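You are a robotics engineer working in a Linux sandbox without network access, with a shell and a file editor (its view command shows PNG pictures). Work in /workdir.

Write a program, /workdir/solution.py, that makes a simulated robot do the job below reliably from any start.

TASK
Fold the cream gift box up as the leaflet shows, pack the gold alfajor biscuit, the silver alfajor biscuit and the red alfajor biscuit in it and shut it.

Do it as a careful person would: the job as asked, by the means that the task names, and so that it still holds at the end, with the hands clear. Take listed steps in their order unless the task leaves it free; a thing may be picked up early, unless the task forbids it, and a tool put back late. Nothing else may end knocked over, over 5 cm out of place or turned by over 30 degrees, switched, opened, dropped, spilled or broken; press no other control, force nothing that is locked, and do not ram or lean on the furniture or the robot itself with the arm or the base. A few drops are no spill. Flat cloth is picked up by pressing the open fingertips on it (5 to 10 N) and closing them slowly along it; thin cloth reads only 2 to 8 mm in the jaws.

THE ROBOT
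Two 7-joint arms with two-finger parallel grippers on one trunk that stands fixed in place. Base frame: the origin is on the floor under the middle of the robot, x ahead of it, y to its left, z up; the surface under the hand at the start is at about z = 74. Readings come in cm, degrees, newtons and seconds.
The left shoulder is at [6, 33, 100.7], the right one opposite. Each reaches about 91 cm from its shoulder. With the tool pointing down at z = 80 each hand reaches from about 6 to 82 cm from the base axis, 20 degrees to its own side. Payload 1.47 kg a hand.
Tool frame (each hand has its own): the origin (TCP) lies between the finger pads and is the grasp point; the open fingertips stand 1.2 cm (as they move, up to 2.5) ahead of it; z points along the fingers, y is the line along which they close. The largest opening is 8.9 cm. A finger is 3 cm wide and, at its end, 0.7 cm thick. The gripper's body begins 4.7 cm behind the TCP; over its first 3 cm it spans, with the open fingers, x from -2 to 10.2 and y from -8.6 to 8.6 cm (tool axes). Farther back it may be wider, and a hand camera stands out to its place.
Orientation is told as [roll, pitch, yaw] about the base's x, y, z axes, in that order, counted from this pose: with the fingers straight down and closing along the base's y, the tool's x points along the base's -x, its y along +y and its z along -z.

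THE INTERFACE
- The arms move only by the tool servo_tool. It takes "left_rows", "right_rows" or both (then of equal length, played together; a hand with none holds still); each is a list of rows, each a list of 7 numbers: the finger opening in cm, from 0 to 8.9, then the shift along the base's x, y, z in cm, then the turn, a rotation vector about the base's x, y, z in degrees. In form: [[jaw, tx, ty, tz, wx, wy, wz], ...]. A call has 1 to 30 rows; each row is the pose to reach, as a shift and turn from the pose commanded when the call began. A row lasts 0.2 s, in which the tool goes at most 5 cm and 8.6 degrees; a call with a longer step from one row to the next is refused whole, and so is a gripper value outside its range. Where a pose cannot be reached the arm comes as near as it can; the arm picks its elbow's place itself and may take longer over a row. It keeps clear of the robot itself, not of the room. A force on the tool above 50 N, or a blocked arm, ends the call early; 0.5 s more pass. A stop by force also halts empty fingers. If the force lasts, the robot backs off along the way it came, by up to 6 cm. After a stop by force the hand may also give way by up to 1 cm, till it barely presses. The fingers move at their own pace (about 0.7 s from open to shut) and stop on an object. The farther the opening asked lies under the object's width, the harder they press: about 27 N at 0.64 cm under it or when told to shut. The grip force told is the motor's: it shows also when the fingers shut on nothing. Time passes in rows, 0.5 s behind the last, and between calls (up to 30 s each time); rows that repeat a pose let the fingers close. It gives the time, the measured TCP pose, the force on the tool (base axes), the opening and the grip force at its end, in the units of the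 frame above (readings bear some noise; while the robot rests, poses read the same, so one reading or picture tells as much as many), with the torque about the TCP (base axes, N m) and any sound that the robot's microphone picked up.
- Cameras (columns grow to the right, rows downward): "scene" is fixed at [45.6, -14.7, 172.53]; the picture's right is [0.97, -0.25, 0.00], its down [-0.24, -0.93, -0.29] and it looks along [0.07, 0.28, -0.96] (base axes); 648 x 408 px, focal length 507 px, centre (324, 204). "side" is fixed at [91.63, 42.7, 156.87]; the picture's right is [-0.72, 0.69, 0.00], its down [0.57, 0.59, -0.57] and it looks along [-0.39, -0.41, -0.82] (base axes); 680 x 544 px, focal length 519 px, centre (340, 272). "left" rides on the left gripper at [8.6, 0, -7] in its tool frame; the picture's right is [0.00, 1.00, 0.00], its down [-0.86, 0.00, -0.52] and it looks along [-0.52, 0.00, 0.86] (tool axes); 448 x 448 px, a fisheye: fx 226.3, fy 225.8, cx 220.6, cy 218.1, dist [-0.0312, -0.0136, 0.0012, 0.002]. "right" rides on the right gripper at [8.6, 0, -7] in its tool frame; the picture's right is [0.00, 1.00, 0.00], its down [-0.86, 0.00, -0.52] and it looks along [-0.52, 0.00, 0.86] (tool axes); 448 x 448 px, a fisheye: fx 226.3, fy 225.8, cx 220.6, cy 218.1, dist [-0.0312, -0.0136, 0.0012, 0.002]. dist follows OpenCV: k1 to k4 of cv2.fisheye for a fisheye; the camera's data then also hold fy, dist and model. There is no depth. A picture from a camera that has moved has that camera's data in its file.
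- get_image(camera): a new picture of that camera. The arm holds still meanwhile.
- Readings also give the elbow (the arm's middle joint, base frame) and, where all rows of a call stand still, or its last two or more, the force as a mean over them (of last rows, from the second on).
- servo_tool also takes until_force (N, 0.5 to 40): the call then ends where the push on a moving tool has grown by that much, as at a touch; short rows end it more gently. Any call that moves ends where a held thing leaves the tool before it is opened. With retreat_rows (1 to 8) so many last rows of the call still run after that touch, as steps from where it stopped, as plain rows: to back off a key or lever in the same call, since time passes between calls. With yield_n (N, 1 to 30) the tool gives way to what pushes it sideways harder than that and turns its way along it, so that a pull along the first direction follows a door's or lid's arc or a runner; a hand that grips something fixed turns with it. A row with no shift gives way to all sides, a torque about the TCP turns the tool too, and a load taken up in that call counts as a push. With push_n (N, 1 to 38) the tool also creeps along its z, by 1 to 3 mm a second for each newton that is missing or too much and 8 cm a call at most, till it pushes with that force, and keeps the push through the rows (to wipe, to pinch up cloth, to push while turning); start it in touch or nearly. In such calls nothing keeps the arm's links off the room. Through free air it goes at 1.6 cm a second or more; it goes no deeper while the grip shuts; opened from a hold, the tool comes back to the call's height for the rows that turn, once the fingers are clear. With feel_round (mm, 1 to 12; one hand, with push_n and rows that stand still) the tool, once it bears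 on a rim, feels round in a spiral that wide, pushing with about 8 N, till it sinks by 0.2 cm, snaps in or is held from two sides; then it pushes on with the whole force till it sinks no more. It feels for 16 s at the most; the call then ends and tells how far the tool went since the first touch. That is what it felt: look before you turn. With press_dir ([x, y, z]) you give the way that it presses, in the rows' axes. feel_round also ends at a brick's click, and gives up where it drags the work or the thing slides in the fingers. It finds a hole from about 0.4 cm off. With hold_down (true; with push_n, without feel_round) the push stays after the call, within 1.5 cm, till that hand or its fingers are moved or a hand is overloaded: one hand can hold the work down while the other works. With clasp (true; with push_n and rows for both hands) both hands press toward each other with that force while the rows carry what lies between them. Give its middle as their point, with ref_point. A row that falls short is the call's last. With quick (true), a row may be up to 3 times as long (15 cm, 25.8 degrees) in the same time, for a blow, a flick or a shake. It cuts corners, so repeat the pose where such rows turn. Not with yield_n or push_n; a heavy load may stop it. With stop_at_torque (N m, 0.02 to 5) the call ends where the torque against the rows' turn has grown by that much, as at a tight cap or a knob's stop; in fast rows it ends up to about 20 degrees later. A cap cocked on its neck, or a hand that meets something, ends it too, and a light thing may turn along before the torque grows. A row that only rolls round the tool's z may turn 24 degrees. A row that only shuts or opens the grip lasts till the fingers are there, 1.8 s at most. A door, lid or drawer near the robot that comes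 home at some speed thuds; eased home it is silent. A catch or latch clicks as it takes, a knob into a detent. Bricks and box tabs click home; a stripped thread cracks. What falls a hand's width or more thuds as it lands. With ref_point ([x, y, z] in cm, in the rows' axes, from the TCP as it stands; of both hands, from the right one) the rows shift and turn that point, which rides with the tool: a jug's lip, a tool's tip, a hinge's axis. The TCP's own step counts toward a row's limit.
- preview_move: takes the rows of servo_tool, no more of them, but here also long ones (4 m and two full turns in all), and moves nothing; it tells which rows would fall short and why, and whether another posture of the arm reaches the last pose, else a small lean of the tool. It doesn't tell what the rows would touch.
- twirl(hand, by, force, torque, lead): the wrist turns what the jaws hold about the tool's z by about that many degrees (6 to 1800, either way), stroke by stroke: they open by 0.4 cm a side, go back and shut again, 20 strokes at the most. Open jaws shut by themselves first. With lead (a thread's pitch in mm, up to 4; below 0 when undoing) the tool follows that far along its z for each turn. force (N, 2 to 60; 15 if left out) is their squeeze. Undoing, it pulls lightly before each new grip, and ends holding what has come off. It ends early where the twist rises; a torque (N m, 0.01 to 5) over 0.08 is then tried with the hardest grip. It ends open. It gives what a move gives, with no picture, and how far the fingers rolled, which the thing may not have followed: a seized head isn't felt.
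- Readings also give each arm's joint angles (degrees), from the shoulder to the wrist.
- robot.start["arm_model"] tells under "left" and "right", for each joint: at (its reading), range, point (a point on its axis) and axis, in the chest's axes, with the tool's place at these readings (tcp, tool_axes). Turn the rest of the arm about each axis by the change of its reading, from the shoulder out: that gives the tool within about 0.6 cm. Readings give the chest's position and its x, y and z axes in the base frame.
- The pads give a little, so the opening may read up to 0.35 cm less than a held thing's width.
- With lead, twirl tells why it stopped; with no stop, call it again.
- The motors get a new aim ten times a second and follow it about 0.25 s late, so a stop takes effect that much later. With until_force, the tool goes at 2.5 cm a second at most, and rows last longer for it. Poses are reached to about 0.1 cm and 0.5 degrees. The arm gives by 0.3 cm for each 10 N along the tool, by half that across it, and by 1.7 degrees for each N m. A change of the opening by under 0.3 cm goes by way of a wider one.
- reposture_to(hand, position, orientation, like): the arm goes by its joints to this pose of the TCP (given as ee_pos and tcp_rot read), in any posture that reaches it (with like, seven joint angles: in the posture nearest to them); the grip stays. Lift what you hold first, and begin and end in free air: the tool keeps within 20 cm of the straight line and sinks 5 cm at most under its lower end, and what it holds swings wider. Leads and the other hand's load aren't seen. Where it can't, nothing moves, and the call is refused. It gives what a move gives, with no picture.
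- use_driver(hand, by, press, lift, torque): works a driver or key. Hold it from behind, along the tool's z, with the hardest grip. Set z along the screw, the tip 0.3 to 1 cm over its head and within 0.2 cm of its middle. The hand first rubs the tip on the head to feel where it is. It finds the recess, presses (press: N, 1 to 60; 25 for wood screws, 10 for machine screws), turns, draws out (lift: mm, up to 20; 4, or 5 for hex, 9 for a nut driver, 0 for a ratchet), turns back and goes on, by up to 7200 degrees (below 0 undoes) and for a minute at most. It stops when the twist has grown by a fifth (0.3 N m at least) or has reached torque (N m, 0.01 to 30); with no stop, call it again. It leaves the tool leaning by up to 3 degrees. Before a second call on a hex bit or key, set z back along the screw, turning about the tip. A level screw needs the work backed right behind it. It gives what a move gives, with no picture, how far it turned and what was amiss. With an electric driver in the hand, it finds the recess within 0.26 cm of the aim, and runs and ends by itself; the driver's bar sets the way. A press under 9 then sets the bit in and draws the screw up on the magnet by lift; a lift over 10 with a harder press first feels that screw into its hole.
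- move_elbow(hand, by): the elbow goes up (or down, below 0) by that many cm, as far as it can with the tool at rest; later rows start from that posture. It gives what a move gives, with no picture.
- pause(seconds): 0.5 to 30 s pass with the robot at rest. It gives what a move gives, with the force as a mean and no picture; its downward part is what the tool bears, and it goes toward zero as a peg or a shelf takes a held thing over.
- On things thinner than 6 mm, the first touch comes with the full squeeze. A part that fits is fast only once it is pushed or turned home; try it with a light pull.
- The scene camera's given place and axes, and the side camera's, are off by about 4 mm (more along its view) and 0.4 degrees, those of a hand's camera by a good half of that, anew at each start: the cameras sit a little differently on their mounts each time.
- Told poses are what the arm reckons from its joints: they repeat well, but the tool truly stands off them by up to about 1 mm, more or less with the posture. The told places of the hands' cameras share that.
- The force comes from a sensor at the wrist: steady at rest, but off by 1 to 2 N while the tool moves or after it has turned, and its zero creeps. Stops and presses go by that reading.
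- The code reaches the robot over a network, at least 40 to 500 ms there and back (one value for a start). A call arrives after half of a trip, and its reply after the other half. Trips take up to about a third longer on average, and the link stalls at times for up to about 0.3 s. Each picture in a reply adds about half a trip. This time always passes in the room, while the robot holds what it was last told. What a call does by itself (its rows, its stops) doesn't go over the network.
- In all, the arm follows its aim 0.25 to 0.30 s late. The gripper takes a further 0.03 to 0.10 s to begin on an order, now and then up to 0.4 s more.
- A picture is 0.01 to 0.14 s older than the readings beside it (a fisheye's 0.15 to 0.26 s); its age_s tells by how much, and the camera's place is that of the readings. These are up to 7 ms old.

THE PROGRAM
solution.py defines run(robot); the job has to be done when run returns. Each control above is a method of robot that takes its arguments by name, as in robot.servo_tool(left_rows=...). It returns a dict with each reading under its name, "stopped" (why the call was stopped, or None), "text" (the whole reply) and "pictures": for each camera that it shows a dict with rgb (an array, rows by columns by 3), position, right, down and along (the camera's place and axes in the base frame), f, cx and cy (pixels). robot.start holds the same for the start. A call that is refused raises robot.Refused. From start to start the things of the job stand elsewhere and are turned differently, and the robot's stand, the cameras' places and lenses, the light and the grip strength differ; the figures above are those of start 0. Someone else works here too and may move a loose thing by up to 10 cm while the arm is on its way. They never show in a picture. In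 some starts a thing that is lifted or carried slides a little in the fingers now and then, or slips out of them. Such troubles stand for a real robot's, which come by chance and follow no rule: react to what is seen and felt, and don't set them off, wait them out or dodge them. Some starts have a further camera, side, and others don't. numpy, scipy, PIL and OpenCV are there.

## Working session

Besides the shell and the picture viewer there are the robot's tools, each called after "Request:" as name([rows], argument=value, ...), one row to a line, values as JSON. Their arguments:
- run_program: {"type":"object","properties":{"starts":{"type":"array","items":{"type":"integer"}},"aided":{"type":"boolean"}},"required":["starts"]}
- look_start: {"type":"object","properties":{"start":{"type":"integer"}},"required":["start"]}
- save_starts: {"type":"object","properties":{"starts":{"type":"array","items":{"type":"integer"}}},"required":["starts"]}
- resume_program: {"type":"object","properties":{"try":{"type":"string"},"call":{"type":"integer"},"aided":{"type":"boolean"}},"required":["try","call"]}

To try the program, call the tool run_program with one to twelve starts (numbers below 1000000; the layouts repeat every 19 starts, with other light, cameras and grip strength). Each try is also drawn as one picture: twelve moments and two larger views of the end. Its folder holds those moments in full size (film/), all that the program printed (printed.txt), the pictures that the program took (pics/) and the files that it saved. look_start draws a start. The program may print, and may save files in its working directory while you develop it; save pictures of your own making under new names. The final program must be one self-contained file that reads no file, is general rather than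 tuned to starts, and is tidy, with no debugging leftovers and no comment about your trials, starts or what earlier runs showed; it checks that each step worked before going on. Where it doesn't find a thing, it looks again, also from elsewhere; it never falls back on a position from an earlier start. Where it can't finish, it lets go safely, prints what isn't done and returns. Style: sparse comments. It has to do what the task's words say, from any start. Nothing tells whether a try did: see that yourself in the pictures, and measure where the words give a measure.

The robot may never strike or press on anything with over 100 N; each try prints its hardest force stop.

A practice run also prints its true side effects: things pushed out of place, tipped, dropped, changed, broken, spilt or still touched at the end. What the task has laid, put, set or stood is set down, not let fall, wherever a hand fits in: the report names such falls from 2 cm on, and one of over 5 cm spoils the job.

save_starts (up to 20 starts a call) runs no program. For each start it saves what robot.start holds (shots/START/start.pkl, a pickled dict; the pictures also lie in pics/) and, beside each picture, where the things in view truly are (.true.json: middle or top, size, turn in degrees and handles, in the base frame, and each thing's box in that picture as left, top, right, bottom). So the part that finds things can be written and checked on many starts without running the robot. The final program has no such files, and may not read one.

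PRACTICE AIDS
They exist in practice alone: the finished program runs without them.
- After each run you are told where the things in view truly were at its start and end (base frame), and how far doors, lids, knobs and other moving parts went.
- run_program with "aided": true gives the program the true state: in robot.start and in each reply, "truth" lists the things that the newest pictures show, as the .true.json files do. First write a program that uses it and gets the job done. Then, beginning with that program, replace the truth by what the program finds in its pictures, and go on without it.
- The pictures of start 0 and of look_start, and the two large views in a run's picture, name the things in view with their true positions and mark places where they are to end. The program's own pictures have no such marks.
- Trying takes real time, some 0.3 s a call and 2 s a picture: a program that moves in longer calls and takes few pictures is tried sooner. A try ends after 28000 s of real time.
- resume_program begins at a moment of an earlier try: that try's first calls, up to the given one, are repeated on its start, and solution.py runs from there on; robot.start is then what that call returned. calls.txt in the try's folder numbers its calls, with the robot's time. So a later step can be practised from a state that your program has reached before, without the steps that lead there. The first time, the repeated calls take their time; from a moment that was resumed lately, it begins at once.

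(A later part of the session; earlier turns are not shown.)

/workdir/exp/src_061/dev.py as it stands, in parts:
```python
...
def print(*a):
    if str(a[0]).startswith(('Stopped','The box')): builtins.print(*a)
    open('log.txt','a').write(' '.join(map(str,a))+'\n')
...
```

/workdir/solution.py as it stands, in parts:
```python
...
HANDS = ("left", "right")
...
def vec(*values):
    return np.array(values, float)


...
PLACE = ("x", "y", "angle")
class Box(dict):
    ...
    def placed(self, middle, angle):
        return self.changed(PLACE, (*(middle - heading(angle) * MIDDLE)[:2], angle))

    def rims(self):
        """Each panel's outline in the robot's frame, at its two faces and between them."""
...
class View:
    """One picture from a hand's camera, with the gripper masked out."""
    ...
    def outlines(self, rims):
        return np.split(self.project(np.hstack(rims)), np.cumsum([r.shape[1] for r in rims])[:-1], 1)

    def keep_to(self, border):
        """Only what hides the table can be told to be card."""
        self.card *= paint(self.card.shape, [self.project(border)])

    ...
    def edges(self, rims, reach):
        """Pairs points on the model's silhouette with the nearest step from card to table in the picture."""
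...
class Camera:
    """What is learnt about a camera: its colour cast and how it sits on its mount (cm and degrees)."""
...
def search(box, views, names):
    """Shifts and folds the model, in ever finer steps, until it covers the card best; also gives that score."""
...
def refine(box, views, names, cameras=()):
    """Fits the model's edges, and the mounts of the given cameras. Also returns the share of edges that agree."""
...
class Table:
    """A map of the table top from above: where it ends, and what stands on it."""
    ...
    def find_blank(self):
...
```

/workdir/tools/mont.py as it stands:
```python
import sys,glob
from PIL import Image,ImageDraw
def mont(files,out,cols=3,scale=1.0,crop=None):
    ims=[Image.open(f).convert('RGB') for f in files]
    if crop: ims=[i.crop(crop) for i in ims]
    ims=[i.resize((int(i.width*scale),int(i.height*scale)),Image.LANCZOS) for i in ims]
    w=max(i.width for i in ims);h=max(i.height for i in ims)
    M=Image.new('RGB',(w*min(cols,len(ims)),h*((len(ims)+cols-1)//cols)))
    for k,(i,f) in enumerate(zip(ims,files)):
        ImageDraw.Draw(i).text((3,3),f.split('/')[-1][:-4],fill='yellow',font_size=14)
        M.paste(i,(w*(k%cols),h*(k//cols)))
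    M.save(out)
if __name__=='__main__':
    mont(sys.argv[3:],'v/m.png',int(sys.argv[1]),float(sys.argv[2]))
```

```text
truly, parts that move: cream gift box lid flap turns from 90 (shut) to 0 (open) degrees: 0 at the start, 0 to 104.2 on the way, 82.2 at the end; cream gift box right front ear turns from 90 (shut) to 0 (open) degrees: -0 at the start, -10.1 to 149.2 on the way, 89.5 at the end; cream gift box right side turns from 90 (shut) to 0 (open) degrees: 0 at the start, 0 to 139.2 on the way, 89.1 at the end; cream gift box lid turns from 90 (shut) to 0 (open) degrees: -0 at the start, -0.1 to 96.5 on the way, 96.3 at the end; cream gift box right lid wing turns from 90 (shut) to 0 (open) degrees: 0 at the start, -0.1 to 158.3 on the way, 94.1 at the end; cream gift box right back ear turns from 90 (shut) to 0 (open) degrees: 0 at the start, -10.1 to 147.2 on the way, 89.4 at the end; cream gift box left lid wing turns from 90 (shut) to 0 (open) degrees: 0 at the start, 0 to 159.8 on the way, 93.3 at the end; cream gift box back wall turns from 90 (shut) to 0 (open) degrees: -0 at the start, -0.1 to 90.6 on the way, 87.3 at the end
The box is folded, packed and shut.

start 1018: the program ran to its end; ended at 1036 s after 598 calls; force stops 0; side effects: none; picture: runs/061_start1018/film.png
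truly, at the start (base frame, cm): cream gift box middle [56.0, -0.4, 74.1], turned -118.0 degrees; alfajor biscuit middle [57.6, 29.9, 74.9], turned -52.0 degrees; cream gift box inside top [56.2, -0.5, 74.3], turned -118.0 degrees; alfajor biscuit middle [78.6, -24.9, 74.9], turned -7.0 degrees; alfajor biscuit middle [70.8, 16.8, 74.9], turned 9.0 degrees; cream gift box right side middle [50.2, -11.2, 74.1], turned to 0.0 degrees (shut 90.0, open 0.0); cream gift box right front ear middle [43.1, -7.4, 74.1], turned to -0.0 degrees (shut 90.0, open 0.0); cream gift box right back ear middle [57.0, -14.9, 74.1], turned to 0.0 degrees (shut 90.0, open 0.0); cream gift box left front ear middle [54.8, 14.3, 74.1], turned to -0.0 degrees (shut 90.0, open 0.0); cream gift box inner wall middle [44.8, 5.7, 74.1], turned to -0.0 degrees (shut 90.0, open 0.0); cream gift box wall top middle [46.9, 4.5, 74.1], turned to -0.0 degrees (shut 90.0, open 0.0); cream gift box front wall middle [49.1, 3.3, 74.1], turned to -0.0 degrees (shut 90.0, open 0.0); cream gift box right lid wing middle [64.2, -17.6, 74.1], turned to 0.0 degrees (shut 90.0, open 0.0); cream gift box back wall middle [62.9, -4.1, 74.1], turned to -0.0 degrees (shut 90.0, open 0.0); cream gift box left side middle [61.8, 10.5, 74.1], turned to 0.0 degrees (shut 90.0, open 0.0); cream gift box lid middle [69.3, -7.5, 74.1], turned to -0.0 degrees (shut 90.0, open 0.0)
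truly, at the end (base frame, cm): cream gift box middle [55.3, 0.5, 74.1], turned -1.0 degrees; alfajor biscuit middle [55.3, 1.1, 75.2], turned 38.0 degrees; cream gift box inside top [55.3, 0.6, 74.3], turned -1.0 degrees; alfajor biscuit middle [60.8, 0.3, 75.2], turned 80.0 degrees; alfajor biscuit middle [49.3, 1.1, 75.2], turned 99.0 degrees; cream gift box left back ear middle [47.6, 5.9, 76.3], turned to 89.4 degrees (shut 90.0, open 0.0); cream gift box wall top middle [55.2, -4.9, 78.5], turned to 87.8 degrees (shut 90.0, open 0.0); cream gift box back wall middle [55.3, 6.2, 76.3], turned to 87.3 degrees (shut 90.0, open 0.0); cream gift box left front ear middle [47.7, -4.7, 76.3], turned to 89.5 degrees (shut 90.0, open 0.0); cream gift box front wall middle [55.2, -5.2, 76.3], turned to 89.4 degrees (shut 90.0, open 0.0); cream gift box inner wall middle [55.2, -4.5, 76.4], turned to 92.1 degrees (shut 90.0, open 0.0); cream gift box lid flap middle [55.2, -4.1, 76.1], turned to 82.2 degrees (shut 90.0, open 0.0); cream gift box left lid wing middle [45.7, 1.2, 76.6], turned to 93.9 degrees (shut 90.0, open 0.0); cream gift box lid middle [55.3, 1.2, 78.1], turned to 96.3 degrees (shut 90.0, open 0.0); cream gift box right back ear middle [63.1, 5.7, 76.3], turned to 89.4 degrees (shut 90.0, open 0.0); cream gift box left side middle [45.1, 0.6, 76.3], turned to 89.9 degrees (shut 90.0, open 0.0)
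truly, parts that move: cream gift box right side turns from 90 (shut) to 0 (open) degrees: 0 at the start, 0 to 138.5 on the way, 88.9 at the end; cream gift box right front ear turns from 90 (shut) to 0 (open) degrees: -0 at the start, -8.6 to 148 on the way, 89.5 at the end; cream gift box right back ear turns from 90 (shut) to 0 (open) degrees: 0 at the start, -8.6 to 146 on the way, 89.4 at the end; cream gift box left front ear turns from 90 (shut) to 0 (open) degrees: -0 at the start, -8.4 to 148.4 on the way, 89.5 at the end; cream gift box inner wall turns from 90 (shut) to 0 (open) degrees: -0 at the start, -1.3 to 109.4 on the way, 92.1 at the end; cream gift box wall top turns from 90 (shut) to 0 (open) degrees: -0 at the start, -0.6 to 98.1 on the way, 87.8 at the end; cream gift box front wall turns from 90 (shut) to 0 (open) degrees: -0 at the start, -0 to 91 on the way, 89.4 at the end; cream gift box right lid wing turns from 90 (shut) to 0 (open) degrees: 0 at the start, 0 to 159.1 on the way, 93.4 at the end
The box is folded, packed and shut.

start 1019: the program ran to its end; ended at 1125 s after 659 calls; force stops 0; side effects: none; picture: runs/061_start1019/film.png
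truly, at the start (base frame, cm): cream gift box middle [53.7, -4.5, 74.1], turned 161.0 degrees; alfajor biscuit middle [52.9, 27.0, 74.9], turned 148.0 degrees; cream gift box inside top [53.7, -4.7, 74.3], turned 161.0 degrees; alfajor biscuit middle [56.8, -33.7, 74.9], turned 89.0 degrees; alfajor biscuit middle [58.7, 18.1, 74.9], turned 4.0 degrees; cream gift box right front ear middle [44.8, 7.1, 74.1], turned to -0.0 degrees (shut 90.0, open 0.0); cream gift box right lid wing middle [38.1, -15.3, 74.1], turned to 0.0 degrees (shut 90.0, open 0.0); cream gift box lid middle [48.8, -18.8, 74.1], turned to -0.0 degrees (shut 90.0, open 0.0); cream gift box back wall middle [51.2, -11.9, 74.1], turned to -0.0 degrees (shut 90.0, open 0.0); cream gift box right back ear middle [39.6, -7.8, 74.1], turned to 0.0 degrees (shut 90.0, open 0.0); cream gift box lid flap middle [46.5, -25.3, 74.1], turned to 0.0 degrees (shut 90.0, open 0.0); cream gift box right side middle [42.1, -0.5, 74.1], turned to 0.0 degrees (shut 90.0, open 0.0); cream gift box inner wall middle [57.9, 7.6, 74.1], turned to -0.0 degrees (shut 90.0, open 0.0); cream gift box wall top middle [57.1, 5.3, 74.1], turned to -0.0 degrees (shut 90.0, open 0.0); cream gift box front wall middle [56.3, 2.9, 74.1], turned to -0.0 degrees (shut 90.0, open 0.0); cream gift box left lid wing middle [59.3, -22.7, 74.1], turned to 0.0 degrees (shut 90.0, open 0.0)
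truly, at the end (base frame, cm): cream gift box middle [53.9, 0.5, 74.1], turned 0.0 degrees; alfajor biscuit middle [54.0, 1.1, 75.2], turned -122.0 degrees; cream gift box inside top [53.9, 0.6, 74.3], turned 0.0 degrees; alfajor biscuit middle [59.6, 0.3, 75.2], turned -179.0 degrees; alfajor biscuit middle [47.9, 0.8, 75.2], turned 94.0 degrees; cream gift box wall top middle [53.9, -4.9, 78.5], turned to 89.1 degrees (shut 90.0, open 0.0); cream gift box left back ear middle [46.3, 5.9, 76.3], turned to 89.4 degrees (shut 90.0, open 0.0); cream gift box back wall middle [54.0, 6.2, 76.3], turned to 87.3 degrees (shut 90.0, open 0.0); cream gift box left front ear middle [46.5, -4.8, 76.3], turned to 89.5 degrees (shut 90.0, open 0.0); cream gift box front wall middle [53.9, -5.2, 76.3], turned to 89.3 degrees (shut 90.0, open 0.0); cream gift box inner wall middle [53.9, -4.5, 76.4], turned to 90.7 degrees (shut 90.0, open 0.0); cream gift box lid flap middle [53.9, -4.1, 76.1], turned to 82.2 degrees (shut 90.0, open 0.0); cream gift box lid middle [54.0, 1.2, 78.1], turned to 96.3 degrees (shut 90.0, open 0.0); cream gift box right back ear middle [61.7, 5.8, 76.3], turned to 89.4 degrees (shut 90.0, open 0.0); cream gift box left lid wing middle [44.3, 1.1, 76.6], turned to 92.7 degrees (shut 90.0, open 0.0); cream gift box right front ear middle [61.4, -4.9, 76.3], turned to 89.5 degrees (shut 90.0, open 0.0)
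truly, parts that move: cream gift box right front ear turns from 90 (shut) to 0 (open) degrees: -0 at the start, -10 to 148.1 on the way, 89.5 at the end; cream gift box right lid wing turns from 90 (shut) to 0 (open) degrees: 0 at the start, -0.1 to 158.6 on the way, 93.9 at the end; cream gift box lid turns from 90 (shut) to 0 (open) degrees: -0 at the start, -0.2 to 96.5 on the way, 96.3 at the end; cream gift box back wall turns from 90 (shut) to 0 (open) degrees: -0 at the start, -0.1 to 90.6 on the way, 87.3 at the end; cream gift box right back ear turns from 90 (shut) to 0 (open) degrees: 0 at the start, -10 to 146.7 on the way, 89.4 at the end; cream gift box lid flap turns from 90 (shut) to 0 (open) degrees: 0 at the start, 0 to 107.1 on the way, 82.2 at the end; cream gift box right side turns from 90 (shut) to 0 (open) degrees: 0 at the start, -0.1 to 139.1 on the way, 89 at the end; cream gift box inner wall turns from 90 (shut) to 0 (open) degrees: -0 at the start, -1.6 to 110.1 on the way, 90.7 at the end
The box is folded, packed and shut.

start 1020: the program ran to its end; ended at 1107 s after 589 calls; force stops 0; side effects: none; picture: runs/061_start1020/film.png
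truly, at the start (base frame, cm): cream gift box middle [65.9, 16.9, 74.1], turned 169.0 degrees; alfajor biscuit middle [52.2, 34.5, 74.9], turned 176.0 degrees; cream gift box inside top [65.8, 16.8, 74.3], turned 169.0 degrees; alfajor biscuit middle [48.6, -7.7, 74.9], turned -1.0 degrees; alfajor biscuit middle [46.0, 18.4, 74.9], turned 132.0 degrees; cream gift box right lid wing middle [51.8, 4.1, 74.1], turned to 0.0 degrees (shut 90.0, open 0.0); cream gift box right back ear middle [52.3, 11.8, 74.1], turned to 0.0 degrees (shut 90.0, open 0.0); cream gift box lid flap middle [61.5, -4.6, 74.1], turned to 0.0 degrees (shut 90.0, open 0.0); cream gift box lid middle [62.9, 2.1, 74.1], turned to -0.0 degrees (shut 90.0, open 0.0); cream gift box back wall middle [64.3, 9.3, 74.1], turned to -0.0 degrees (shut 90.0, open 0.0); cream gift box right side middle [53.8, 19.4, 74.1], turned to 0.0 degrees (shut 90.0, open 0.0); cream gift box right front ear middle [55.4, 27.3, 74.1], turned to -0.0 degrees (shut 90.0, open 0.0); cream gift box left lid wing middle [73.8, -0.3, 74.1], turned to 0.0 degrees (shut 90.0, open 0.0); cream gift box left back ear middle [76.4, 6.9, 74.1], turned to 0.0 degrees (shut 90.0, open 0.0); cream gift box inner wall middle [68.4, 29.4, 74.1], turned to -0.0 degrees (shut 90.0, open 0.0); cream gift box wall top middle [67.9, 27.1, 74.1], turned to -0.0 degrees (shut 90.0, open 0.0)
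truly, at the end (base frame, cm): cream gift box middle [53.8, 0.4, 74.1], turned -1.0 degrees; alfajor biscuit middle [53.9, 1.0, 75.2], turned -95.0 degrees; cream gift box inside top [53.8, 0.6, 74.3], turned -1.0 degrees; alfajor biscuit middle [59.5, 0.3, 75.2], turned 86.0 degrees; alfajor biscuit middle [47.9, 0.9, 75.2], turned -138.0 degrees; cream gift box left back ear middle [46.1, 5.9, 76.3], turned to 89.4 degrees (shut 90.0, open 0.0); cream gift box wall top middle [53.7, -4.9, 78.5], turned to 89.6 degrees (shut 90.0, open 0.0); cream gift box back wall middle [53.9, 6.2, 76.3], turned to 87.3 degrees (shut 90.0, open 0.0); cream gift box left front ear middle [46.2, -4.8, 76.3], turned to 89.5 degrees (shut 90.0, open 0.0); cream gift box front wall middle [53.7, -5.3, 76.3], turned to 89.4 degrees (shut 90.0, open 0.0); cream gift box inner wall middle [53.7, -4.6, 76.3], turned to 90.4 degrees (shut 90.0, open 0.0); cream gift box lid flap middle [53.7, -4.1, 76.1], turned to 82.0 degrees (shut 90.0, open 0.0); cream gift box lid middle [53.8, 1.1, 78.1], turned to 96.3 degrees (shut 90.0, open 0.0); cream gift box right back ear middle [61.6, 5.6, 76.3], turned to 89.4 degrees (shut 90.0, open 0.0); cream gift box left lid wing middle [44.1, 1.1, 76.6], turned to 92.1 degrees (shut 90.0, open 0.0); cream gift box right front ear middle [61.1, -5.0, 76.3], turned to 89.5 degrees (shut 90.0, open 0.0)
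truly, parts that move: cream gift box right lid wing turns from 90 (shut) to 0 (open) degrees: 0 at the start, 0 to 157.8 on the way, 92.6 at the end; cream gift box right back ear turns from 90 (shut) to 0 (open) degrees: 0 at the start, -9.7 to 147.2 on the way, 89.4 at the end; cream gift box lid flap turns from 90 (shut) to 0 (open) degrees: 0 at the start, -0.1 to 105.1 on the way, 82 at the end; cream gift box lid turns from 90 (shut) to 0 (open) degrees: -0 at the start, -0.2 to 96.5 on the way, 96.3 at the end; cream gift box back wall turns from 90 (shut) to 0 (open) degrees: -0 at the start, -0.1 to 90.6 on the way, 87.3 at the end; cream gift box right side turns from 90 (shut) to 0 (open) degrees: 0 at the start, 0 to 139 on the way, 89 at the end; cream gift box right front ear turns from 90 (shut) to 0 (open) degrees: -0 at the start, -9.8 to 148.1 on the way, 89.5 at the end; cream gift box left lid wing turns from 90 (shut) to 0 (open) degrees: 0 at the start, 0 to 156.4 on the way, 92.1 at the end
The box is folded, packed and shut.

start 1021: the program ran to its end; ended at 78 s after 57 calls; force stops 0; side effects: none; picture: runs/061_start1021/film.png
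truly, at the start (base frame, cm): cream gift box middle [58.9, -1.4, 74.1], turned -28.0 degrees; alfajor biscuit middle [51.1, 30.0, 74.9], turned -167.0 degrees; cream gift box inside top [59.0, -1.2, 74.3], turned -28.0 degrees; alfajor biscuit middle [70.9, -22.4, 74.9], turned 142.0 degrees; alfajor biscuit middle [75.2, 28.6, 74.9], turned 118.0 degrees; cream gift box inner wall middle [52.9, -12.6, 74.1], turned to -0.0 degrees (shut 90.0, open 0.0); cream gift box wall top middle [54.0, -10.4, 74.1], turned to -0.0 degrees (shut 90.0, open 0.0); cream gift box front wall middle [55.2, -8.3, 74.1], turned to -0.0 degrees (shut 90.0, open 0.0); cream gift box left front ear middle [44.3, -2.6, 74.1], turned to -0.0 degrees (shut 90.0, open 0.0); cream gift box left lid wing middle [56.3, 17.5, 74.1], turned to 0.0 degrees (shut 90.0, open 0.0); cream gift box right front ear middle [65.9, -14.3, 74.1], turned to -0.0 degrees (shut 90.0, open 0.0); cream gift box lid flap middle [69.4, 18.0, 74.1], turned to 0.0 degrees (shut 90.0, open 0.0); cream gift box left side middle [48.1, 4.5, 74.1], turned to 0.0 degrees (shut 90.0, open 0.0); cream gift box left back ear middle [51.8, 11.3, 74.1], turned to 0.0 degrees (shut 90.0, open 0.0); cream gift box right side middle [69.8, -7.2, 74.1], turned to 0.0 degrees (shut 90.0, open 0.0); cream gift box lid middle [66.1, 11.9, 74.1], turned to -0.0 degrees (shut 90.0, open 0.0)
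truly, at the end (base frame, cm): cream gift box middle [52.2, -1.1, 74.2], turned -80.0 degrees; alfajor biscuit middle [51.1, 30.0, 74.9], turned -167.0 degrees; cream gift box inside top [52.4, -1.1, 74.3], turned -80.0 degrees; alfajor biscuit middle [70.9, -22.4, 74.9], turned 142.0 degrees; alfajor biscuit middle [75.2, 28.6, 74.9], turned 118.0 degrees; cream gift box right front ear middle [46.5, -14.6, 74.2], turned to 0.1 degrees (shut 90.0, open 0.0); cream gift box right side middle [54.4, -13.2, 74.2], turned to 0.0 degrees (shut 90.0, open 0.0); cream gift box left side middle [50.0, 11.0, 74.2], turned to 0.1 degrees (shut 90.0, open 0.0); cream gift box left back ear middle [57.7, 12.3, 74.2], turned to 0.2 degrees (shut 90.0, open 0.0); cream gift box left front ear middle [42.1, 9.6, 74.2], turned to 0.0 degrees (shut 90.0, open 0.0); cream gift box right back ear middle [62.0, -11.9, 74.2], turned to 0.1 degrees (shut 90.0, open 0.0); cream gift box left lid wing middle [65.3, 12.7, 74.2], turned to 0.0 degrees (shut 90.0, open 0.0); cream gift box wall top middle [42.0, -2.9, 74.2], turned to -0.0 degrees (shut 90.0, open 0.0); cream gift box front wall middle [44.5, -2.5, 74.2], turned to 0.1 degrees (shut 90.0, open 0.0); cream gift box inner wall middle [39.6, -3.4, 74.2], turned to -0.0 degrees (shut 90.0, open 0.0); cream gift box right lid wing middle [69.3, -9.5, 74.2], turned to 0.3 degrees (shut 90.0, open 0.0)
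truly, parts that move: cream gift box inner wall turns from 90 (shut) to 0 (open) degrees: -0 at the start, -0 to -0 on the way, -0 at the end; cream gift box wall top turns from 90 (shut) to 0 (open) degrees: -0 at the start, -0 to -0 on the way, -0 at the end; cream gift box front wall turns from 90 (shut) to 0 (open) degrees: -0 at the start, -0 to 0.1 on the way, 0.1 at the end; cream gift box left front ear turns from 90 (shut) to 0 (open) degrees: -0 at the start, -0 to -0 on the way, 0 at the end; cream gift box left lid wing turns from 90 (shut) to 0 (open) degrees: 0 at the start, -0.1 to 0 on the way, 0 at the end; cream gift box right front ear turns from 90 (shut) to 0 (open) degrees: -0 at the start, -0 to 0.1 on the way, 0.1 at the end; cream gift box lid flap turns from 90 (shut) to 0 (open) degrees: 0 at the start, 0 to 0.3 on the way, 0.3 at the end; cream gift box left side turns from 90 (shut) to 0 (open) degrees: 0 at the start, 0 to 0.1 on the way, 0.1 at the end
Stopped while laying the blank square: the box is not in sight, or not in the shape it should have. Not done: laying the blank square, folding the sides up, turning the ears in, folding and locking the front wall, folding the back wall, folding the lid's flap and wings, packing the biscuits, shutting the lid.

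start 1022: the program ran to its end; ended at 912 s after 550 calls; force stops 0; side effects: none; picture: runs/061_start1022/film.png
truly, at the start (base frame, cm): cream gift box middle [59.9, -5.7, 74.1], turned -158.0 degrees; alfajor biscuit middle [39.6, 27.3, 74.9], turned 72.0 degrees; cream gift box inside top [60.0, -5.9, 74.3], turned -158.0 degrees; alfajor biscuit middle [44.1, -34.8, 74.9], turned -163.0 degrees; alfajor biscuit middle [50.5, 25.3, 74.9], turned 74.0 degrees; cream gift box right back ear middle [51.4, -17.6, 74.1], turned to 0.0 degrees (shut 90.0, open 0.0); cream gift box right side middle [48.5, -10.4, 74.1], turned to 0.0 degrees (shut 90.0, open 0.0); cream gift box right lid wing middle [55.3, -24.2, 74.1], turned to 0.0 degrees (shut 90.0, open 0.0); cream gift box right front ear middle [45.5, -3.0, 74.1], turned to -0.0 degrees (shut 90.0, open 0.0); cream gift box back wall middle [62.8, -13.0, 74.1], turned to -0.0 degrees (shut 90.0, open 0.0); cream gift box inner wall middle [55.1, 6.1, 74.1], turned to -0.0 degrees (shut 90.0, open 0.0); cream gift box lid middle [65.6, -19.8, 74.1], turned to -0.0 degrees (shut 90.0, open 0.0); cream gift box front wall middle [56.9, 1.5, 74.1], turned to -0.0 degrees (shut 90.0, open 0.0); cream gift box wall top middle [56.0, 3.8, 74.1], turned to -0.0 degrees (shut 90.0, open 0.0); cream gift box lid flap middle [68.2, -26.1, 74.1], turned to 0.0 degrees (shut 90.0, open 0.0); cream gift box left front ear middle [68.3, 6.3, 74.1], turned to -0.0 degrees (shut 90.0, open 0.0)
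truly, at the end (base frame, cm): cream gift box middle [53.9, 0.3, 74.1], turned 0.0 degrees; alfajor biscuit middle [53.9, 1.0, 75.2], turned 161.0 degrees; cream gift box inside top [53.9, 0.5, 74.3], turned 0.0 degrees; alfajor biscuit middle [59.5, 0.2, 75.2], turned -74.0 degrees; alfajor biscuit middle [47.9, 0.9, 75.2], turned 153.0 degrees; cream gift box wall top middle [53.9, -5.1, 78.5], turned to 90.3 degrees (shut 90.0, open 0.0); cream gift box left back ear middle [46.2, 5.7, 76.3], turned to 89.4 degrees (shut 90.0, open 0.0); cream gift box left front ear middle [46.4, -5.0, 76.3], turned to 89.5 degrees (shut 90.0, open 0.0); cream gift box back wall middle [53.9, 6.1, 76.3], turned to 87.3 degrees (shut 90.0, open 0.0); cream gift box front wall middle [53.9, -5.4, 76.3], turned to 89.4 degrees (shut 90.0, open 0.0); cream gift box inner wall middle [53.9, -4.7, 76.3], turned to 90.1 degrees (shut 90.0, open 0.0); cream gift box lid flap middle [53.9, -4.3, 76.1], turned to 81.4 degrees (shut 90.0, open 0.0); cream gift box lid middle [53.9, 1.0, 78.1], turned to 96.4 degrees (shut 90.0, open 0.0); cream gift box right back ear middle [61.7, 5.6, 76.3], turned to 89.4 degrees (shut 90.0, open 0.0); cream gift box right front ear middle [61.3, -5.1, 76.3], turned to 89.5 degrees (shut 90.0, open 0.0); cream gift box left lid wing middle [44.3, 0.9, 76.6], turned to 92.5 degrees (shut 90.0, open 0.0)
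truly, parts that move: cream gift box right back ear turns from 90 (shut) to 0 (open) degrees: 0 at the start, -8 to 146.9 on the way, 89.4 at the end; cream gift box right side turns from 90 (shut) to 0 (open) degrees: 0 at the start, 0 to 138.2 on the way, 89 at the end; cream gift box right lid wing turns from 90 (shut) to 0 (open) degrees: 0 at the start, -0.1 to 156.9 on the way, 93.1 at the end; cream gift box right front ear turns from 90 (shut) to 0 (open) degrees: -0 at the start, -8 to 145.5 on the way, 89.5 at the end; cream gift box back wall turns from 90 (shut) to 0 (open) degrees: -0 at the start, -0.1 to 90.6 on the way, 87.3 at the end; cream gift box inner wall turns from 90 (shut) to 0 (open) degrees: -0 at the start, -1.4 to 110.1 on the way, 90.1 at the end; cream gift box lid turns from 90 (shut) to 0 (open) degrees: -0 at the start, -0.2 to 96.5 on the way, 96.4 at the end; cream gift box front wall turns from 90 (shut) to 0 (open) degrees: -0 at the start, -0 to 91.2 on the way, 89.4 at the end
The box is folded, packed and shut.

start 1023: the program ran to its end; ended at 1005 s after 598 calls; force stops 0; side effects: none; picture: runs/061_start1023/film.png
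truly, at the start (base frame, cm): cream gift box middle [53.2, -7.1, 74.1], turned -112.0 degrees; alfajor biscuit middle [41.1, 14.7, 74.9], turned 162.0 degrees; cream gift box inside top [53.3, -7.1, 74.3], turned -112.0 degrees; alfajor biscuit middle [45.2, -31.1, 74.9], turned 154.0 degrees; alfajor biscuit middle [62.8, 11.8, 74.9], turned 107.0 degrees; cream gift box right side middle [48.5, -18.5, 74.1], turned to 0.0 degrees (shut 90.0, open 0.0); cream gift box right front ear middle [41.1, -15.4, 74.1], turned to -0.0 degrees (shut 90.0, open 0.0); cream gift box right back ear middle [55.7, -21.4, 74.1], turned to 0.0 degrees (shut 90.0, open 0.0); cream gift box right lid wing middle [63.1, -23.3, 74.1], turned to 0.0 degrees (shut 90.0, open 0.0); cream gift box left front ear middle [50.4, 7.4, 74.1], turned to -0.0 degrees (shut 90.0, open 0.0); cream gift box front wall middle [45.9, -4.1, 74.1], turned to -0.0 degrees (shut 90.0, open 0.0); cream gift box back wall middle [60.4, -10.0, 74.1], turned to -0.0 degrees (shut 90.0, open 0.0); cream gift box wall top middle [43.6, -3.1, 74.1], turned to -0.0 degrees (shut 90.0, open 0.0); cream gift box inner wall middle [41.4, -2.2, 74.1], turned to -0.0 degrees (shut 90.0, open 0.0); cream gift box left side middle [57.9, 4.3, 74.1], turned to 0.0 degrees (shut 90.0, open 0.0); cream gift box lid middle [67.2, -12.8, 74.1], turned to -0.0 degrees (shut 90.0, open 0.0)
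truly, at the end (base frame, cm): cream gift box middle [53.9, 0.6, 74.1], turned 0.0 degrees; alfajor biscuit middle [53.9, 1.2, 75.2], turned -108.0 degrees; cream gift box inside top [53.9, 0.8, 74.3], turned 0.0 degrees; alfajor biscuit middle [59.5, 0.4, 75.2], turned -122.0 degrees; alfajor biscuit middle [48.0, 1.1, 75.2], turned -163.0 degrees; cream gift box left back ear middle [46.2, 6.0, 76.3], turned to 89.4 degrees (shut 90.0, open 0.0); cream gift box wall top middle [53.9, -4.8, 78.5], turned to 90.0 degrees (shut 90.0, open 0.0); cream gift box back wall middle [53.9, 6.4, 76.3], turned to 87.3 degrees (shut 90.0, open 0.0); cream gift box left front ear middle [46.4, -4.7, 76.3], turned to 89.5 degrees (shut 90.0, open 0.0); cream gift box front wall middle [53.9, -5.1, 76.3], turned to 89.3 degrees (shut 90.0, open 0.0); cream gift box inner wall middle [53.9, -4.4, 76.3], turned to 89.8 degrees (shut 90.0, open 0.0); cream gift box lid flap middle [53.9, -4.0, 76.1], turned to 82.3 degrees (shut 90.0, open 0.0); cream gift box lid middle [53.9, 1.3, 78.1], turned to 96.3 degrees (shut 90.0, open 0.0); cream gift box right back ear middle [61.7, 5.9, 76.3], turned to 89.4 degrees (shut 90.0, open 0.0); cream gift box left lid wing middle [44.3, 1.2, 76.6], turned to 92.9 degrees (shut 90.0, open 0.0); cream gift box right front ear middle [61.3, -4.8, 76.3], turned to 89.5 degrees (shut 90.0, open 0.0)
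truly, parts that move: cream gift box right side turns from 90 (shut) to 0 (open) degrees: 0 at the start, 0 to 138.5 on the way, 89 at the end; cream gift box right front ear turns from 90 (shut) to 0 (open) degrees: -0 at the start, -8.6 to 145.7 on the way, 89.5 at the end; cream gift box right back ear turns from 90 (shut) to 0 (open) degrees: 0 at the start, -8.6 to 144.9 on the way, 89.4 at the end; cream gift box right lid wing turns from 90 (shut) to 0 (open) degrees: 0 at the start, 0 to 157.5 on the way, 92.6 at the end; cream gift box left front ear turns from 90 (shut) to 0 (open) degrees: -0 at the start, -8.9 to 148.5 on the way, 89.5 at the end; cream gift box front wall turns from 90 (shut) to 0 (open) degrees: -0 at the start, -0 to 91.1 on the way, 89.3 at the end; cream gift box back wall turns from 90 (shut) to 0 (open) degrees: -0 at the start, -0.1 to 90.6 on the way, 87.3 at the end; cream gift box wall top turns from 90 (shut) to 0 (open) degrees: -0 at the start, -0.3 to 98.2 on the way, 90 at the end
The box is folded, packed and shut.

start 1024: the program ran to its end; ended at 1189 s after 682 calls; force stops 0; side effects: none; picture: runs/061_start1024/film.png
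truly, at the start (base frame, cm): cream gift box middle [63.3, -3.3, 74.1], turned 117.0 degrees; alfajor biscuit middle [54.1, 19.4, 74.9], turned -62.0 degrees; cream gift box inside top [63.2, -3.4, 74.3], turned 117.0 degrees; alfajor biscuit middle [77.5, -24.6, 74.9], turned 77.0 degrees; alfajor biscuit middle [71.7, 21.0, 74.9], turned 85.0 degrees; cream gift box lid flap middle [43.8, -13.4, 74.1], turned to 0.0 degrees (shut 90.0, open 0.0); cream gift box lid middle [49.9, -10.3, 74.1], turned to -0.0 degrees (shut 90.0, open 0.0); cream gift box right back ear middle [50.8, 4.0, 74.1], turned to 0.0 degrees (shut 90.0, open 0.0); cream gift box left lid wing middle [54.8, -20.4, 74.1], turned to 0.0 degrees (shut 90.0, open 0.0); cream gift box right lid wing middle [44.5, -0.4, 74.1], turned to 0.0 degrees (shut 90.0, open 0.0); cream gift box right side middle [57.7, 7.6, 74.1], turned to 0.0 degrees (shut 90.0, open 0.0); cream gift box back wall middle [56.4, -6.9, 74.1], turned to -0.0 degrees (shut 90.0, open 0.0); cream gift box left back ear middle [62.1, -17.8, 74.1], turned to 0.0 degrees (shut 90.0, open 0.0); cream gift box right front ear middle [64.8, 11.3, 74.1], turned to -0.0 degrees (shut 90.0, open 0.0); cream gift box left side middle [69.0, -14.3, 74.1], turned to 0.0 degrees (shut 90.0, open 0.0); cream gift box front wall middle [70.3, 0.3, 74.1], turned to -0.0 degrees (shut 90.0, open 0.0)
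truly, at the end (base frame, cm): cream gift box middle [54.9, 0.5, 74.1], turned -1.0 degrees; alfajor biscuit middle [55.0, 1.1, 75.2], turned 27.0 degrees; cream gift box inside top [54.9, 0.6, 74.3], turned -1.0 degrees; alfajor biscuit middle [60.6, 0.3, 75.2], turned 165.0 degrees; alfajor biscuit middle [49.0, 1.1, 75.2], turned 172.0 degrees; cream gift box left back ear middle [47.3, 6.0, 76.3], turned to 89.4 degrees (shut 90.0, open 0.0); cream gift box wall top middle [54.8, -4.9, 78.5], turned to 86.5 degrees (shut 90.0, open 0.0); cream gift box back wall middle [55.1, 6.2, 76.3], turned to 87.3 degrees (shut 90.0, open 0.0); cream gift box left front ear middle [47.4, -4.7, 76.3], turned to 89.5 degrees (shut 90.0, open 0.0); cream gift box front wall middle [54.8, -5.2, 76.3], turned to 89.3 degrees (shut 90.0, open 0.0); cream gift box inner wall middle [54.8, -4.5, 76.4], turned to 93.1 degrees (shut 90.0, open 0.0); cream gift box lid flap middle [54.9, -4.1, 76.1], turned to 82.5 degrees (shut 90.0, open 0.0); cream gift box lid middle [55.0, 1.2, 78.1], turned to 96.3 degrees (shut 90.0, open 0.0); cream gift box left lid wing middle [45.4, 1.2, 76.6], turned to 94.0 degrees (shut 90.0, open 0.0); cream gift box right back ear middle [62.8, 5.7, 76.3], turned to 89.4 degrees (shut 90.0, open 0.0); cream gift box left side middle [44.8, 0.7, 76.3], turned to 89.9 degrees (shut 90.0, open 0.0)
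truly, parts that move: cream gift box lid flap turns from 90 (shut) to 0 (open) degrees: 0 at the start, -0.1 to 107 on the way, 82.5 at the end; cream gift box lid turns from 90 (shut) to 0 (open) degrees: -0 at the start, -0.1 to 96.5 on the way, 96.3 at the end; cream gift box right back ear turns from 90 (shut) to 0 (open) degrees: 0 at the start, -9.6 to 147.8 on the way, 89.4 at the end; cream gift box left lid wing turns from 90 (shut) to 0 (open) degrees: 0 at the start, -0.1 to 159.9 on the way, 94 at the end; cream gift box right lid wing turns from 90 (shut) to 0 (open) degrees: 0 at the start, 0 to 158.4 on the way, 93.3 at the end; cream gift box right side turns from 90 (shut) to 0 (open) degrees: 0 at the start, -0.1 to 139 on the way, 88.8 at the end; cream gift box back wall turns from 90 (shut) to 0 (open) degrees: -0 at the start, -0.2 to 90.6 on the way, 87.3 at the end; cream gift box left back ear turns from 90 (shut) to 0 (open) degrees: 0 at the start, -9.9 to 145.2 on the way, 89.4 at the end
The box is folded, packed and shut.

start 1025: the program ran to its end; ended at 1237 s after 602 calls; force stops 0; side effects: none; picture: runs/061_start1025/film.png
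truly, at the start (base frame, cm): cream gift box middle [58.3, -5.0, 74.1], turned -58.0 degrees; alfajor biscuit middle [44.5, 15.5, 74.9], turned 36.0 degrees; cream gift box inside top [58.4, -4.9, 74.3], turned -58.0 degrees; alfajor biscuit middle [65.9, -27.8, 74.9], turned 11.0 degrees; alfajor biscuit middle [66.0, 32.6, 74.9], turned 133.0 degrees; cream gift box inner wall middle [47.4, -11.7, 74.1], turned to -0.0 degrees (shut 90.0, open 0.0); cream gift box wall top middle [49.5, -10.4, 74.1], turned to -0.0 degrees (shut 90.0, open 0.0); cream gift box front wall middle [51.6, -9.1, 74.1], turned to -0.0 degrees (shut 90.0, open 0.0); cream gift box left side middle [51.8, 5.5, 74.1], turned to 0.0 degrees (shut 90.0, open 0.0); cream gift box right front ear middle [57.9, -19.7, 74.1], turned to -0.0 degrees (shut 90.0, open 0.0); cream gift box left front ear middle [45.0, 1.2, 74.1], turned to -0.0 degrees (shut 90.0, open 0.0); cream gift box left back ear middle [58.4, 9.5, 74.1], turned to 0.0 degrees (shut 90.0, open 0.0); cream gift box right side middle [64.8, -15.5, 74.1], turned to 0.0 degrees (shut 90.0, open 0.0); cream gift box left lid wing middle [65.5, 12.6, 74.1], turned to 0.0 degrees (shut 90.0, open 0.0); cream gift box back wall middle [64.9, -0.9, 74.1], turned to -0.0 degrees (shut 90.0, open 0.0); cream gift box right back ear middle [71.3, -11.4, 74.1], turned to 0.0 degrees (shut 90.0, open 0.0)
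truly, at the end (base frame, cm): cream gift box middle [53.8, 0.5, 74.1], turned -1.0 degrees; alfajor biscuit middle [53.8, 1.1, 75.2], turned 125.0 degrees; cream gift box inside top [53.8, 0.7, 74.3], turned -1.0 degrees; alfajor biscuit middle [59.3, 0.4, 75.2], turned 104.0 degrees; alfajor biscuit middle [47.7, 0.9, 75.2], turned -138.0 degrees; cream gift box wall top middle [53.7, -4.9, 78.4], turned to 91.0 degrees (shut 90.0, open 0.0); cream gift box left back ear middle [46.1, 5.9, 76.3], turned to 89.4 degrees (shut 90.0, open 0.0); cream gift box back wall middle [53.8, 6.2, 76.3], turned to 87.3 degrees (shut 90.0, open 0.0); cream gift box left front ear middle [46.3, -4.8, 76.3], turned to 89.5 degrees (shut 90.0, open 0.0); cream gift box front wall middle [53.7, -5.2, 76.3], turned to 89.4 degrees (shut 90.0, open 0.0); cream gift box inner wall middle [53.7, -4.5, 76.3], turned to 89.5 degrees (shut 90.0, open 0.0); cream gift box lid flap middle [53.7, -4.1, 76.1], turned to 81.3 degrees (shut 90.0, open 0.0); cream gift box lid middle [53.8, 1.2, 78.1], turned to 96.3 degrees (shut 90.0, open 0.0); cream gift box right back ear middle [61.5, 5.8, 76.3], turned to 89.4 degrees (shut 90.0, open 0.0); cream gift box left lid wing middle [44.2, 1.1, 76.6], turned to 93.6 degrees (shut 90.0, open 0.0); cream gift box right front ear middle [61.2, -4.9, 76.3], turned to 89.5 degrees (shut 90.0, open 0.0)
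truly, parts that move: cream gift box inner wall turns from 90 (shut) to 0 (open) degrees: -0 at the start, -1.6 to 107.9 on the way, 89.5 at the end; cream gift box wall top turns from 90 (shut) to 0 (open) degrees: -0 at the start, -0.6 to 98.4 on the way, 91 at the end; cream gift box front wall turns from 90 (shut) to 0 (open) degrees: -0 at the start, -0 to 91.2 on the way, 89.4 at the end; cream gift box left side turns from 90 (shut) to 0 (open) degrees: 0 at the start, -0.1 to 138.5 on the way, 89.9 at the end; cream gift box right front ear turns from 90 (shut) to 0 (open) degrees: -0 at the start, -8.4 to 148.6 on the way, 89.5 at the end; cream gift box left front ear turns from 90 (shut) to 0 (open) degrees: -0 at the start, -8.6 to 146.2 on the way, 89.5 at the end; cream gift box left back ear turns from 90 (shut) to 0 (open) degrees: 0 at the start, -8.6 to 145.6 on the way, 89.4 at the end; cream gift box right side turns from 90 (shut) to 0 (open) degrees: 0 at the start, 0 to 138.4 on the way, 89 at the end
The box is folded, packed and shut.

start 1026: the program ran to its end; ended at 956 s after 563 calls; force stops 0; side effects: none; picture: runs/061_start1026/film.png
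truly, at the start (base frame, cm): cream gift box middle [57.4, 5.3, 74.1], turned -94.0 degrees; alfajor biscuit middle [76.2, 24.5, 74.9], turned 19.0 degrees; cream gift box inside top [57.5, 5.3, 74.3], turned -94.0 degrees; alfajor biscuit middle [53.8, -16.1, 74.9], turned -102.0 degrees; alfajor biscuit middle [45.9, 28.4, 74.9], turned 66.0 degrees; cream gift box left front ear middle [50.3, 18.2, 74.1], turned to -0.0 degrees (shut 90.0, open 0.0); cream gift box right front ear middle [48.4, -6.3, 74.1], turned to -0.0 degrees (shut 90.0, open 0.0); cream gift box left side middle [58.3, 17.6, 74.1], turned to 0.0 degrees (shut 90.0, open 0.0); cream gift box inner wall middle [44.7, 6.3, 74.1], turned to -0.0 degrees (shut 90.0, open 0.0); cream gift box wall top middle [47.1, 6.1, 74.1], turned to -0.0 degrees (shut 90.0, open 0.0); cream gift box right side middle [56.4, -7.0, 74.1], turned to 0.0 degrees (shut 90.0, open 0.0); cream gift box front wall middle [49.6, 5.9, 74.1], turned to -0.0 degrees (shut 90.0, open 0.0); cream gift box left back ear middle [66.1, 17.0, 74.1], turned to 0.0 degrees (shut 90.0, open 0.0); cream gift box right back ear middle [64.1, -7.5, 74.1], turned to 0.0 degrees (shut 90.0, open 0.0); cream gift box left lid wing middle [73.6, 15.3, 74.1], turned to 0.0 degrees (shut 90.0, open 0.0); cream gift box back wall middle [65.2, 4.7, 74.1], turned to -0.0 degrees (shut 90.0, open 0.0)
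truly, at the end (base frame, cm): cream gift box middle [53.9, 0.5, 74.1], turned -1.0 degrees; alfajor biscuit middle [53.9, 1.1, 75.2], turned 108.0 degrees; cream gift box inside top [53.9, 0.7, 74.3], turned -1.0 degrees; alfajor biscuit middle [59.5, 0.3, 75.2], turned -15.0 degrees; alfajor biscuit middle [48.0, 1.0, 75.2], turned 156.0 degrees; cream gift box left back ear middle [46.2, 5.9, 76.3], turned to 89.4 degrees (shut 90.0, open 0.0); cream gift box wall top middle [53.8, -4.8, 78.5], turned to 88.3 degrees (shut 90.0, open 0.0); cream gift box back wall middle [53.9, 6.3, 76.3], turned to 87.3 degrees (shut 90.0, open 0.0); cream gift box left front ear middle [46.4, -4.7, 76.3], turned to 89.5 degrees (shut 90.0, open 0.0); cream gift box front wall middle [53.8, -5.2, 76.3], turned to 89.3 degrees (shut 90.0, open 0.0); cream gift box inner wall middle [53.8, -4.4, 76.4], turned to 90.7 degrees (shut 90.0, open 0.0); cream gift box lid flap middle [53.8, -4.0, 76.1], turned to 83.1 degrees (shut 90.0, open 0.0); cream gift box lid middle [53.9, 1.2, 78.1], turned to 96.3 degrees (shut 90.0, open 0.0); cream gift box right back ear middle [61.6, 5.8, 76.3], turned to 89.4 degrees (shut 90.0, open 0.0); cream gift box left lid wing middle [44.2, 1.2, 76.6], turned to 92.2 degrees (shut 90.0, open 0.0); cream gift box right front ear middle [61.3, -4.9, 76.3], turned to 89.5 degrees (shut 90.0, open 0.0)
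truly, parts that move: cream gift box left front ear turns from 90 (shut) to 0 (open) degrees: -0 at the start, -8.4 to 146.8 on the way, 89.5 at the end; cream gift box right front ear turns from 90 (shut) to 0 (open) degrees: -0 at the start, -7.1 to 147.1 on the way, 89.5 at the end; cream gift box left side turns from 90 (shut) to 0 (open) degrees: 0 at the start, 0 to 138.4 on the way, 89.9 at the end; cream gift box inner wall turns from 90 (shut) to 0 (open) degrees: -0 at the start, -1.5 to 109.6 on the way, 90.7 at the end; cream gift box wall top turns from 90 (shut) to 0 (open) degrees: -0 at the start, -0.5 to 98.4 on the way, 88.3 at the end; cream gift box right side turns from 90 (shut) to 0 (open) degrees: 0 at the start, -0.1 to 137.8 on the way, 89 at the end; cream gift box front wall turns from 90 (shut) to 0 (open) degrees: -0 at the start, -0 to 91.2 on the way, 89.3 at the end; cream gift box left back ear turns from 90 (shut) to 0 (open) degrees: 0 at the start, -8.4 to 145.6 on the way, 89.4 at the end
The box is folded, packed and shut.
```

```bash
cd /workdir; ls runs/061_start1021/pics/*.png | wc -l; python3 tools/mont.py 4 1.0 $(ls runs/061_start1021/pics/*.png | grep -v "/000" | sed -n '1,2p;5,6p') $(ls runs/061_start1021/pics/*.png | tail -6 | head -4)
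```

```text
20
```

View /workdir/v/m.png

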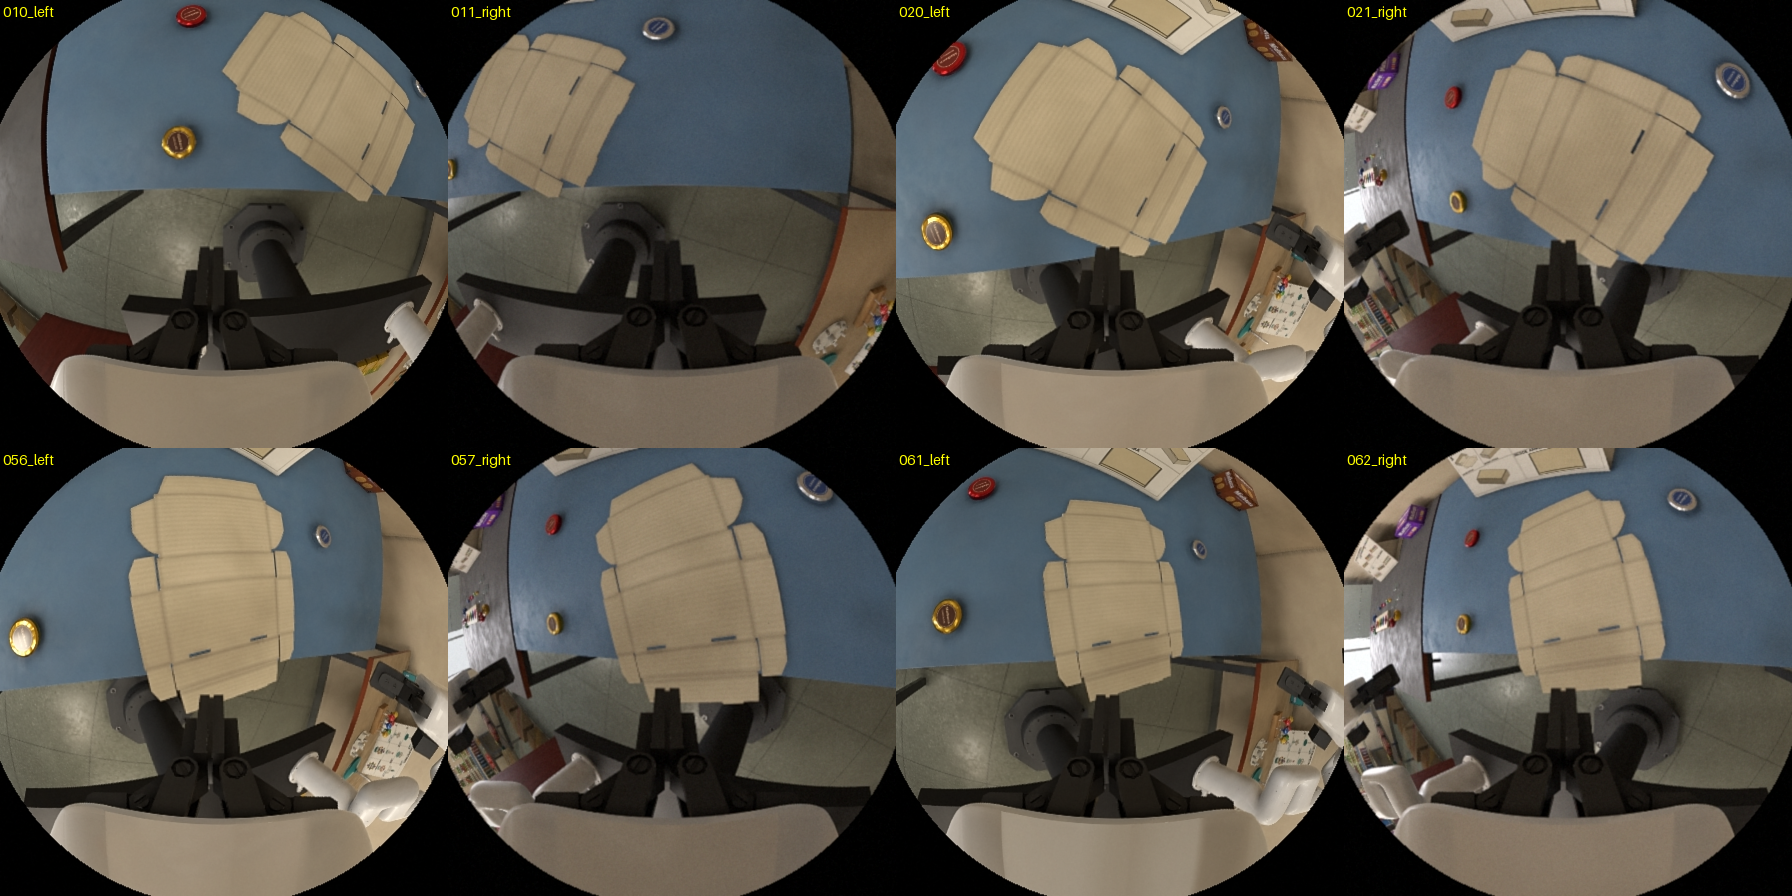

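```bash
cd /workdir && cat runs/061_start1021/pics/056_left.json; cat > tools/off.py <<'P'
# offline helpers: exec after solution
import json,glob,os
from PIL import Image
np.set_printoptions(precision=2,suppress=True,linewidth=200)
def pics(d): return [f for f in sorted(glob.glob(d+'/pics/*.png')) if not os.path.basename(f).startswith('000')]
def load(f,cams,jaw=0,table=None):
    p=json.load(open(f[:-3]+'json')); p['rgb']=np.array(Image.open(f).convert('RGB'))
    v=View(p,jaw,cams['left' if 'left' in f else 'right'])
    if table: v.keep_to(table.border)
    return v
def draw(v,box,out,k=2):
    im=cv2.resize(np.ascontiguousarray(v.lens['rgb']),None,fx=k,fy=k,interpolation=cv2.INTER_CUBIC)
    for o in v.outlines(box.rims()): cv2.polylines(im,[np.int32((o[2]+.5)*k*16-8)],True,(255,0,0),1,cv2.LINE_AA,4)
    m=v.edges(box.rims(),3)
    for p,o in zip(m[1],m[3]): cv2.circle(im,tuple(map(int,(p+.5)*k)),2,(0,255,0) if abs(o)<2 else (255,255,0),-1)
    Image.fromarray(im).save(out)
P
cat > /tmp/t.py <<'P'
exec(open('solution.py').read()); exec(open('tools/off.py').read())
F=pics('runs/061_start1021'); cams={h:Camera() for h in HANDS}
V=[load(f,cams) for f in F[:4]]; T=Table(V)
for v in V: v.keep_to(T.border)
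b,q=refine(search(T.find_blank(),V,PLACE)[0],V,PLACE); print(dict(b),q,T.edge,[c.gains for c in cams.values()])
V=[load(f,cams,0,T) for f in F[4:6]]; b,q=refine(search(b,V,PLACE)[0],V,PLACE); print(dict(b),q)
for i in (10,12,14):
    V=[load(f,cams,0,T) for f in F[i:i+2]]
    for a in (0,10,18):
        s=search(b.placed(vec(55,1,74),a),V,PLACE)[0]; c,q=refine(s,V,PLACE); print(F[i][-12:],a,vec(*[s[n] for n in PLACE]),vec(*[c[n] for n in PLACE]),round(q,2))
    if i==10:
        for j,v in enumerate(V): draw(v,c,'v/o%d.png'%j)
P
python3 /tmp/t.py; python3 tools/mont.py 2 1.0 v/o0.png v/o1.png
```

```text
{"position": [55.11, 17.13, 105.06], "right": [0.0526, -0.886, 0.4607], "down": [-0.9485, 0.1, 0.3007], "along": [-0.3125, -0.4527, -0.8351], "f": 226.3, "cx": 220.6, "cy": 218.1, "fy": 225.8, "dist": [-0.0312, -0.0136, 0.0012, 0.002], "model": "fisheye", "age_s": 0.231}{'x': np.float64(59.24200462162843), 'y': np.float64(-0.9670902400439428), 'angle': np.float64(61.96679308139112)} 0.7960837272113437 43.0 [array([0.96, 1.  , 1.04]), array([0.96, 1.  , 1.01])]
{'x': np.float64(58.720919164656905), 'y': np.float64(-0.8208809960561188), 'angle': np.float64(60.95230080384383)} 0.6358173076923077
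056_left.png 0 [52.2 -0.8 10.8] [52.   -0.62  9.85] 0.55
056_left.png 10 [52.27 -0.85 10.9 ] [52.39 -1.07 11.23] 0.5
056_left.png 18 [52.41 -1.03 11.1 ] [52.46 -1.09 11.28] 0.51
061_left.png 0 [52.2 -0.8  9.9] [52.83 -0.99 10.71] 0.6
061_left.png 10 [52.27 -0.85 10.9 ] [52.82 -1.   10.73] 0.6
061_left.png 18 [52.41 -1.03 11.1 ] [52.87 -0.99 10.65] 0.58
065_left.png 0 [52.2 -0.8  9.9] [52.48 -1.05 11.06] 0.58
065_left.png 10 [52.27 -0.85 10.9 ] [52.49 -1.04 11.05] 0.58
065_left.png 18 [52.41 -1.03 11.1 ] [52.55 -1.04 10.95] 0.59
```

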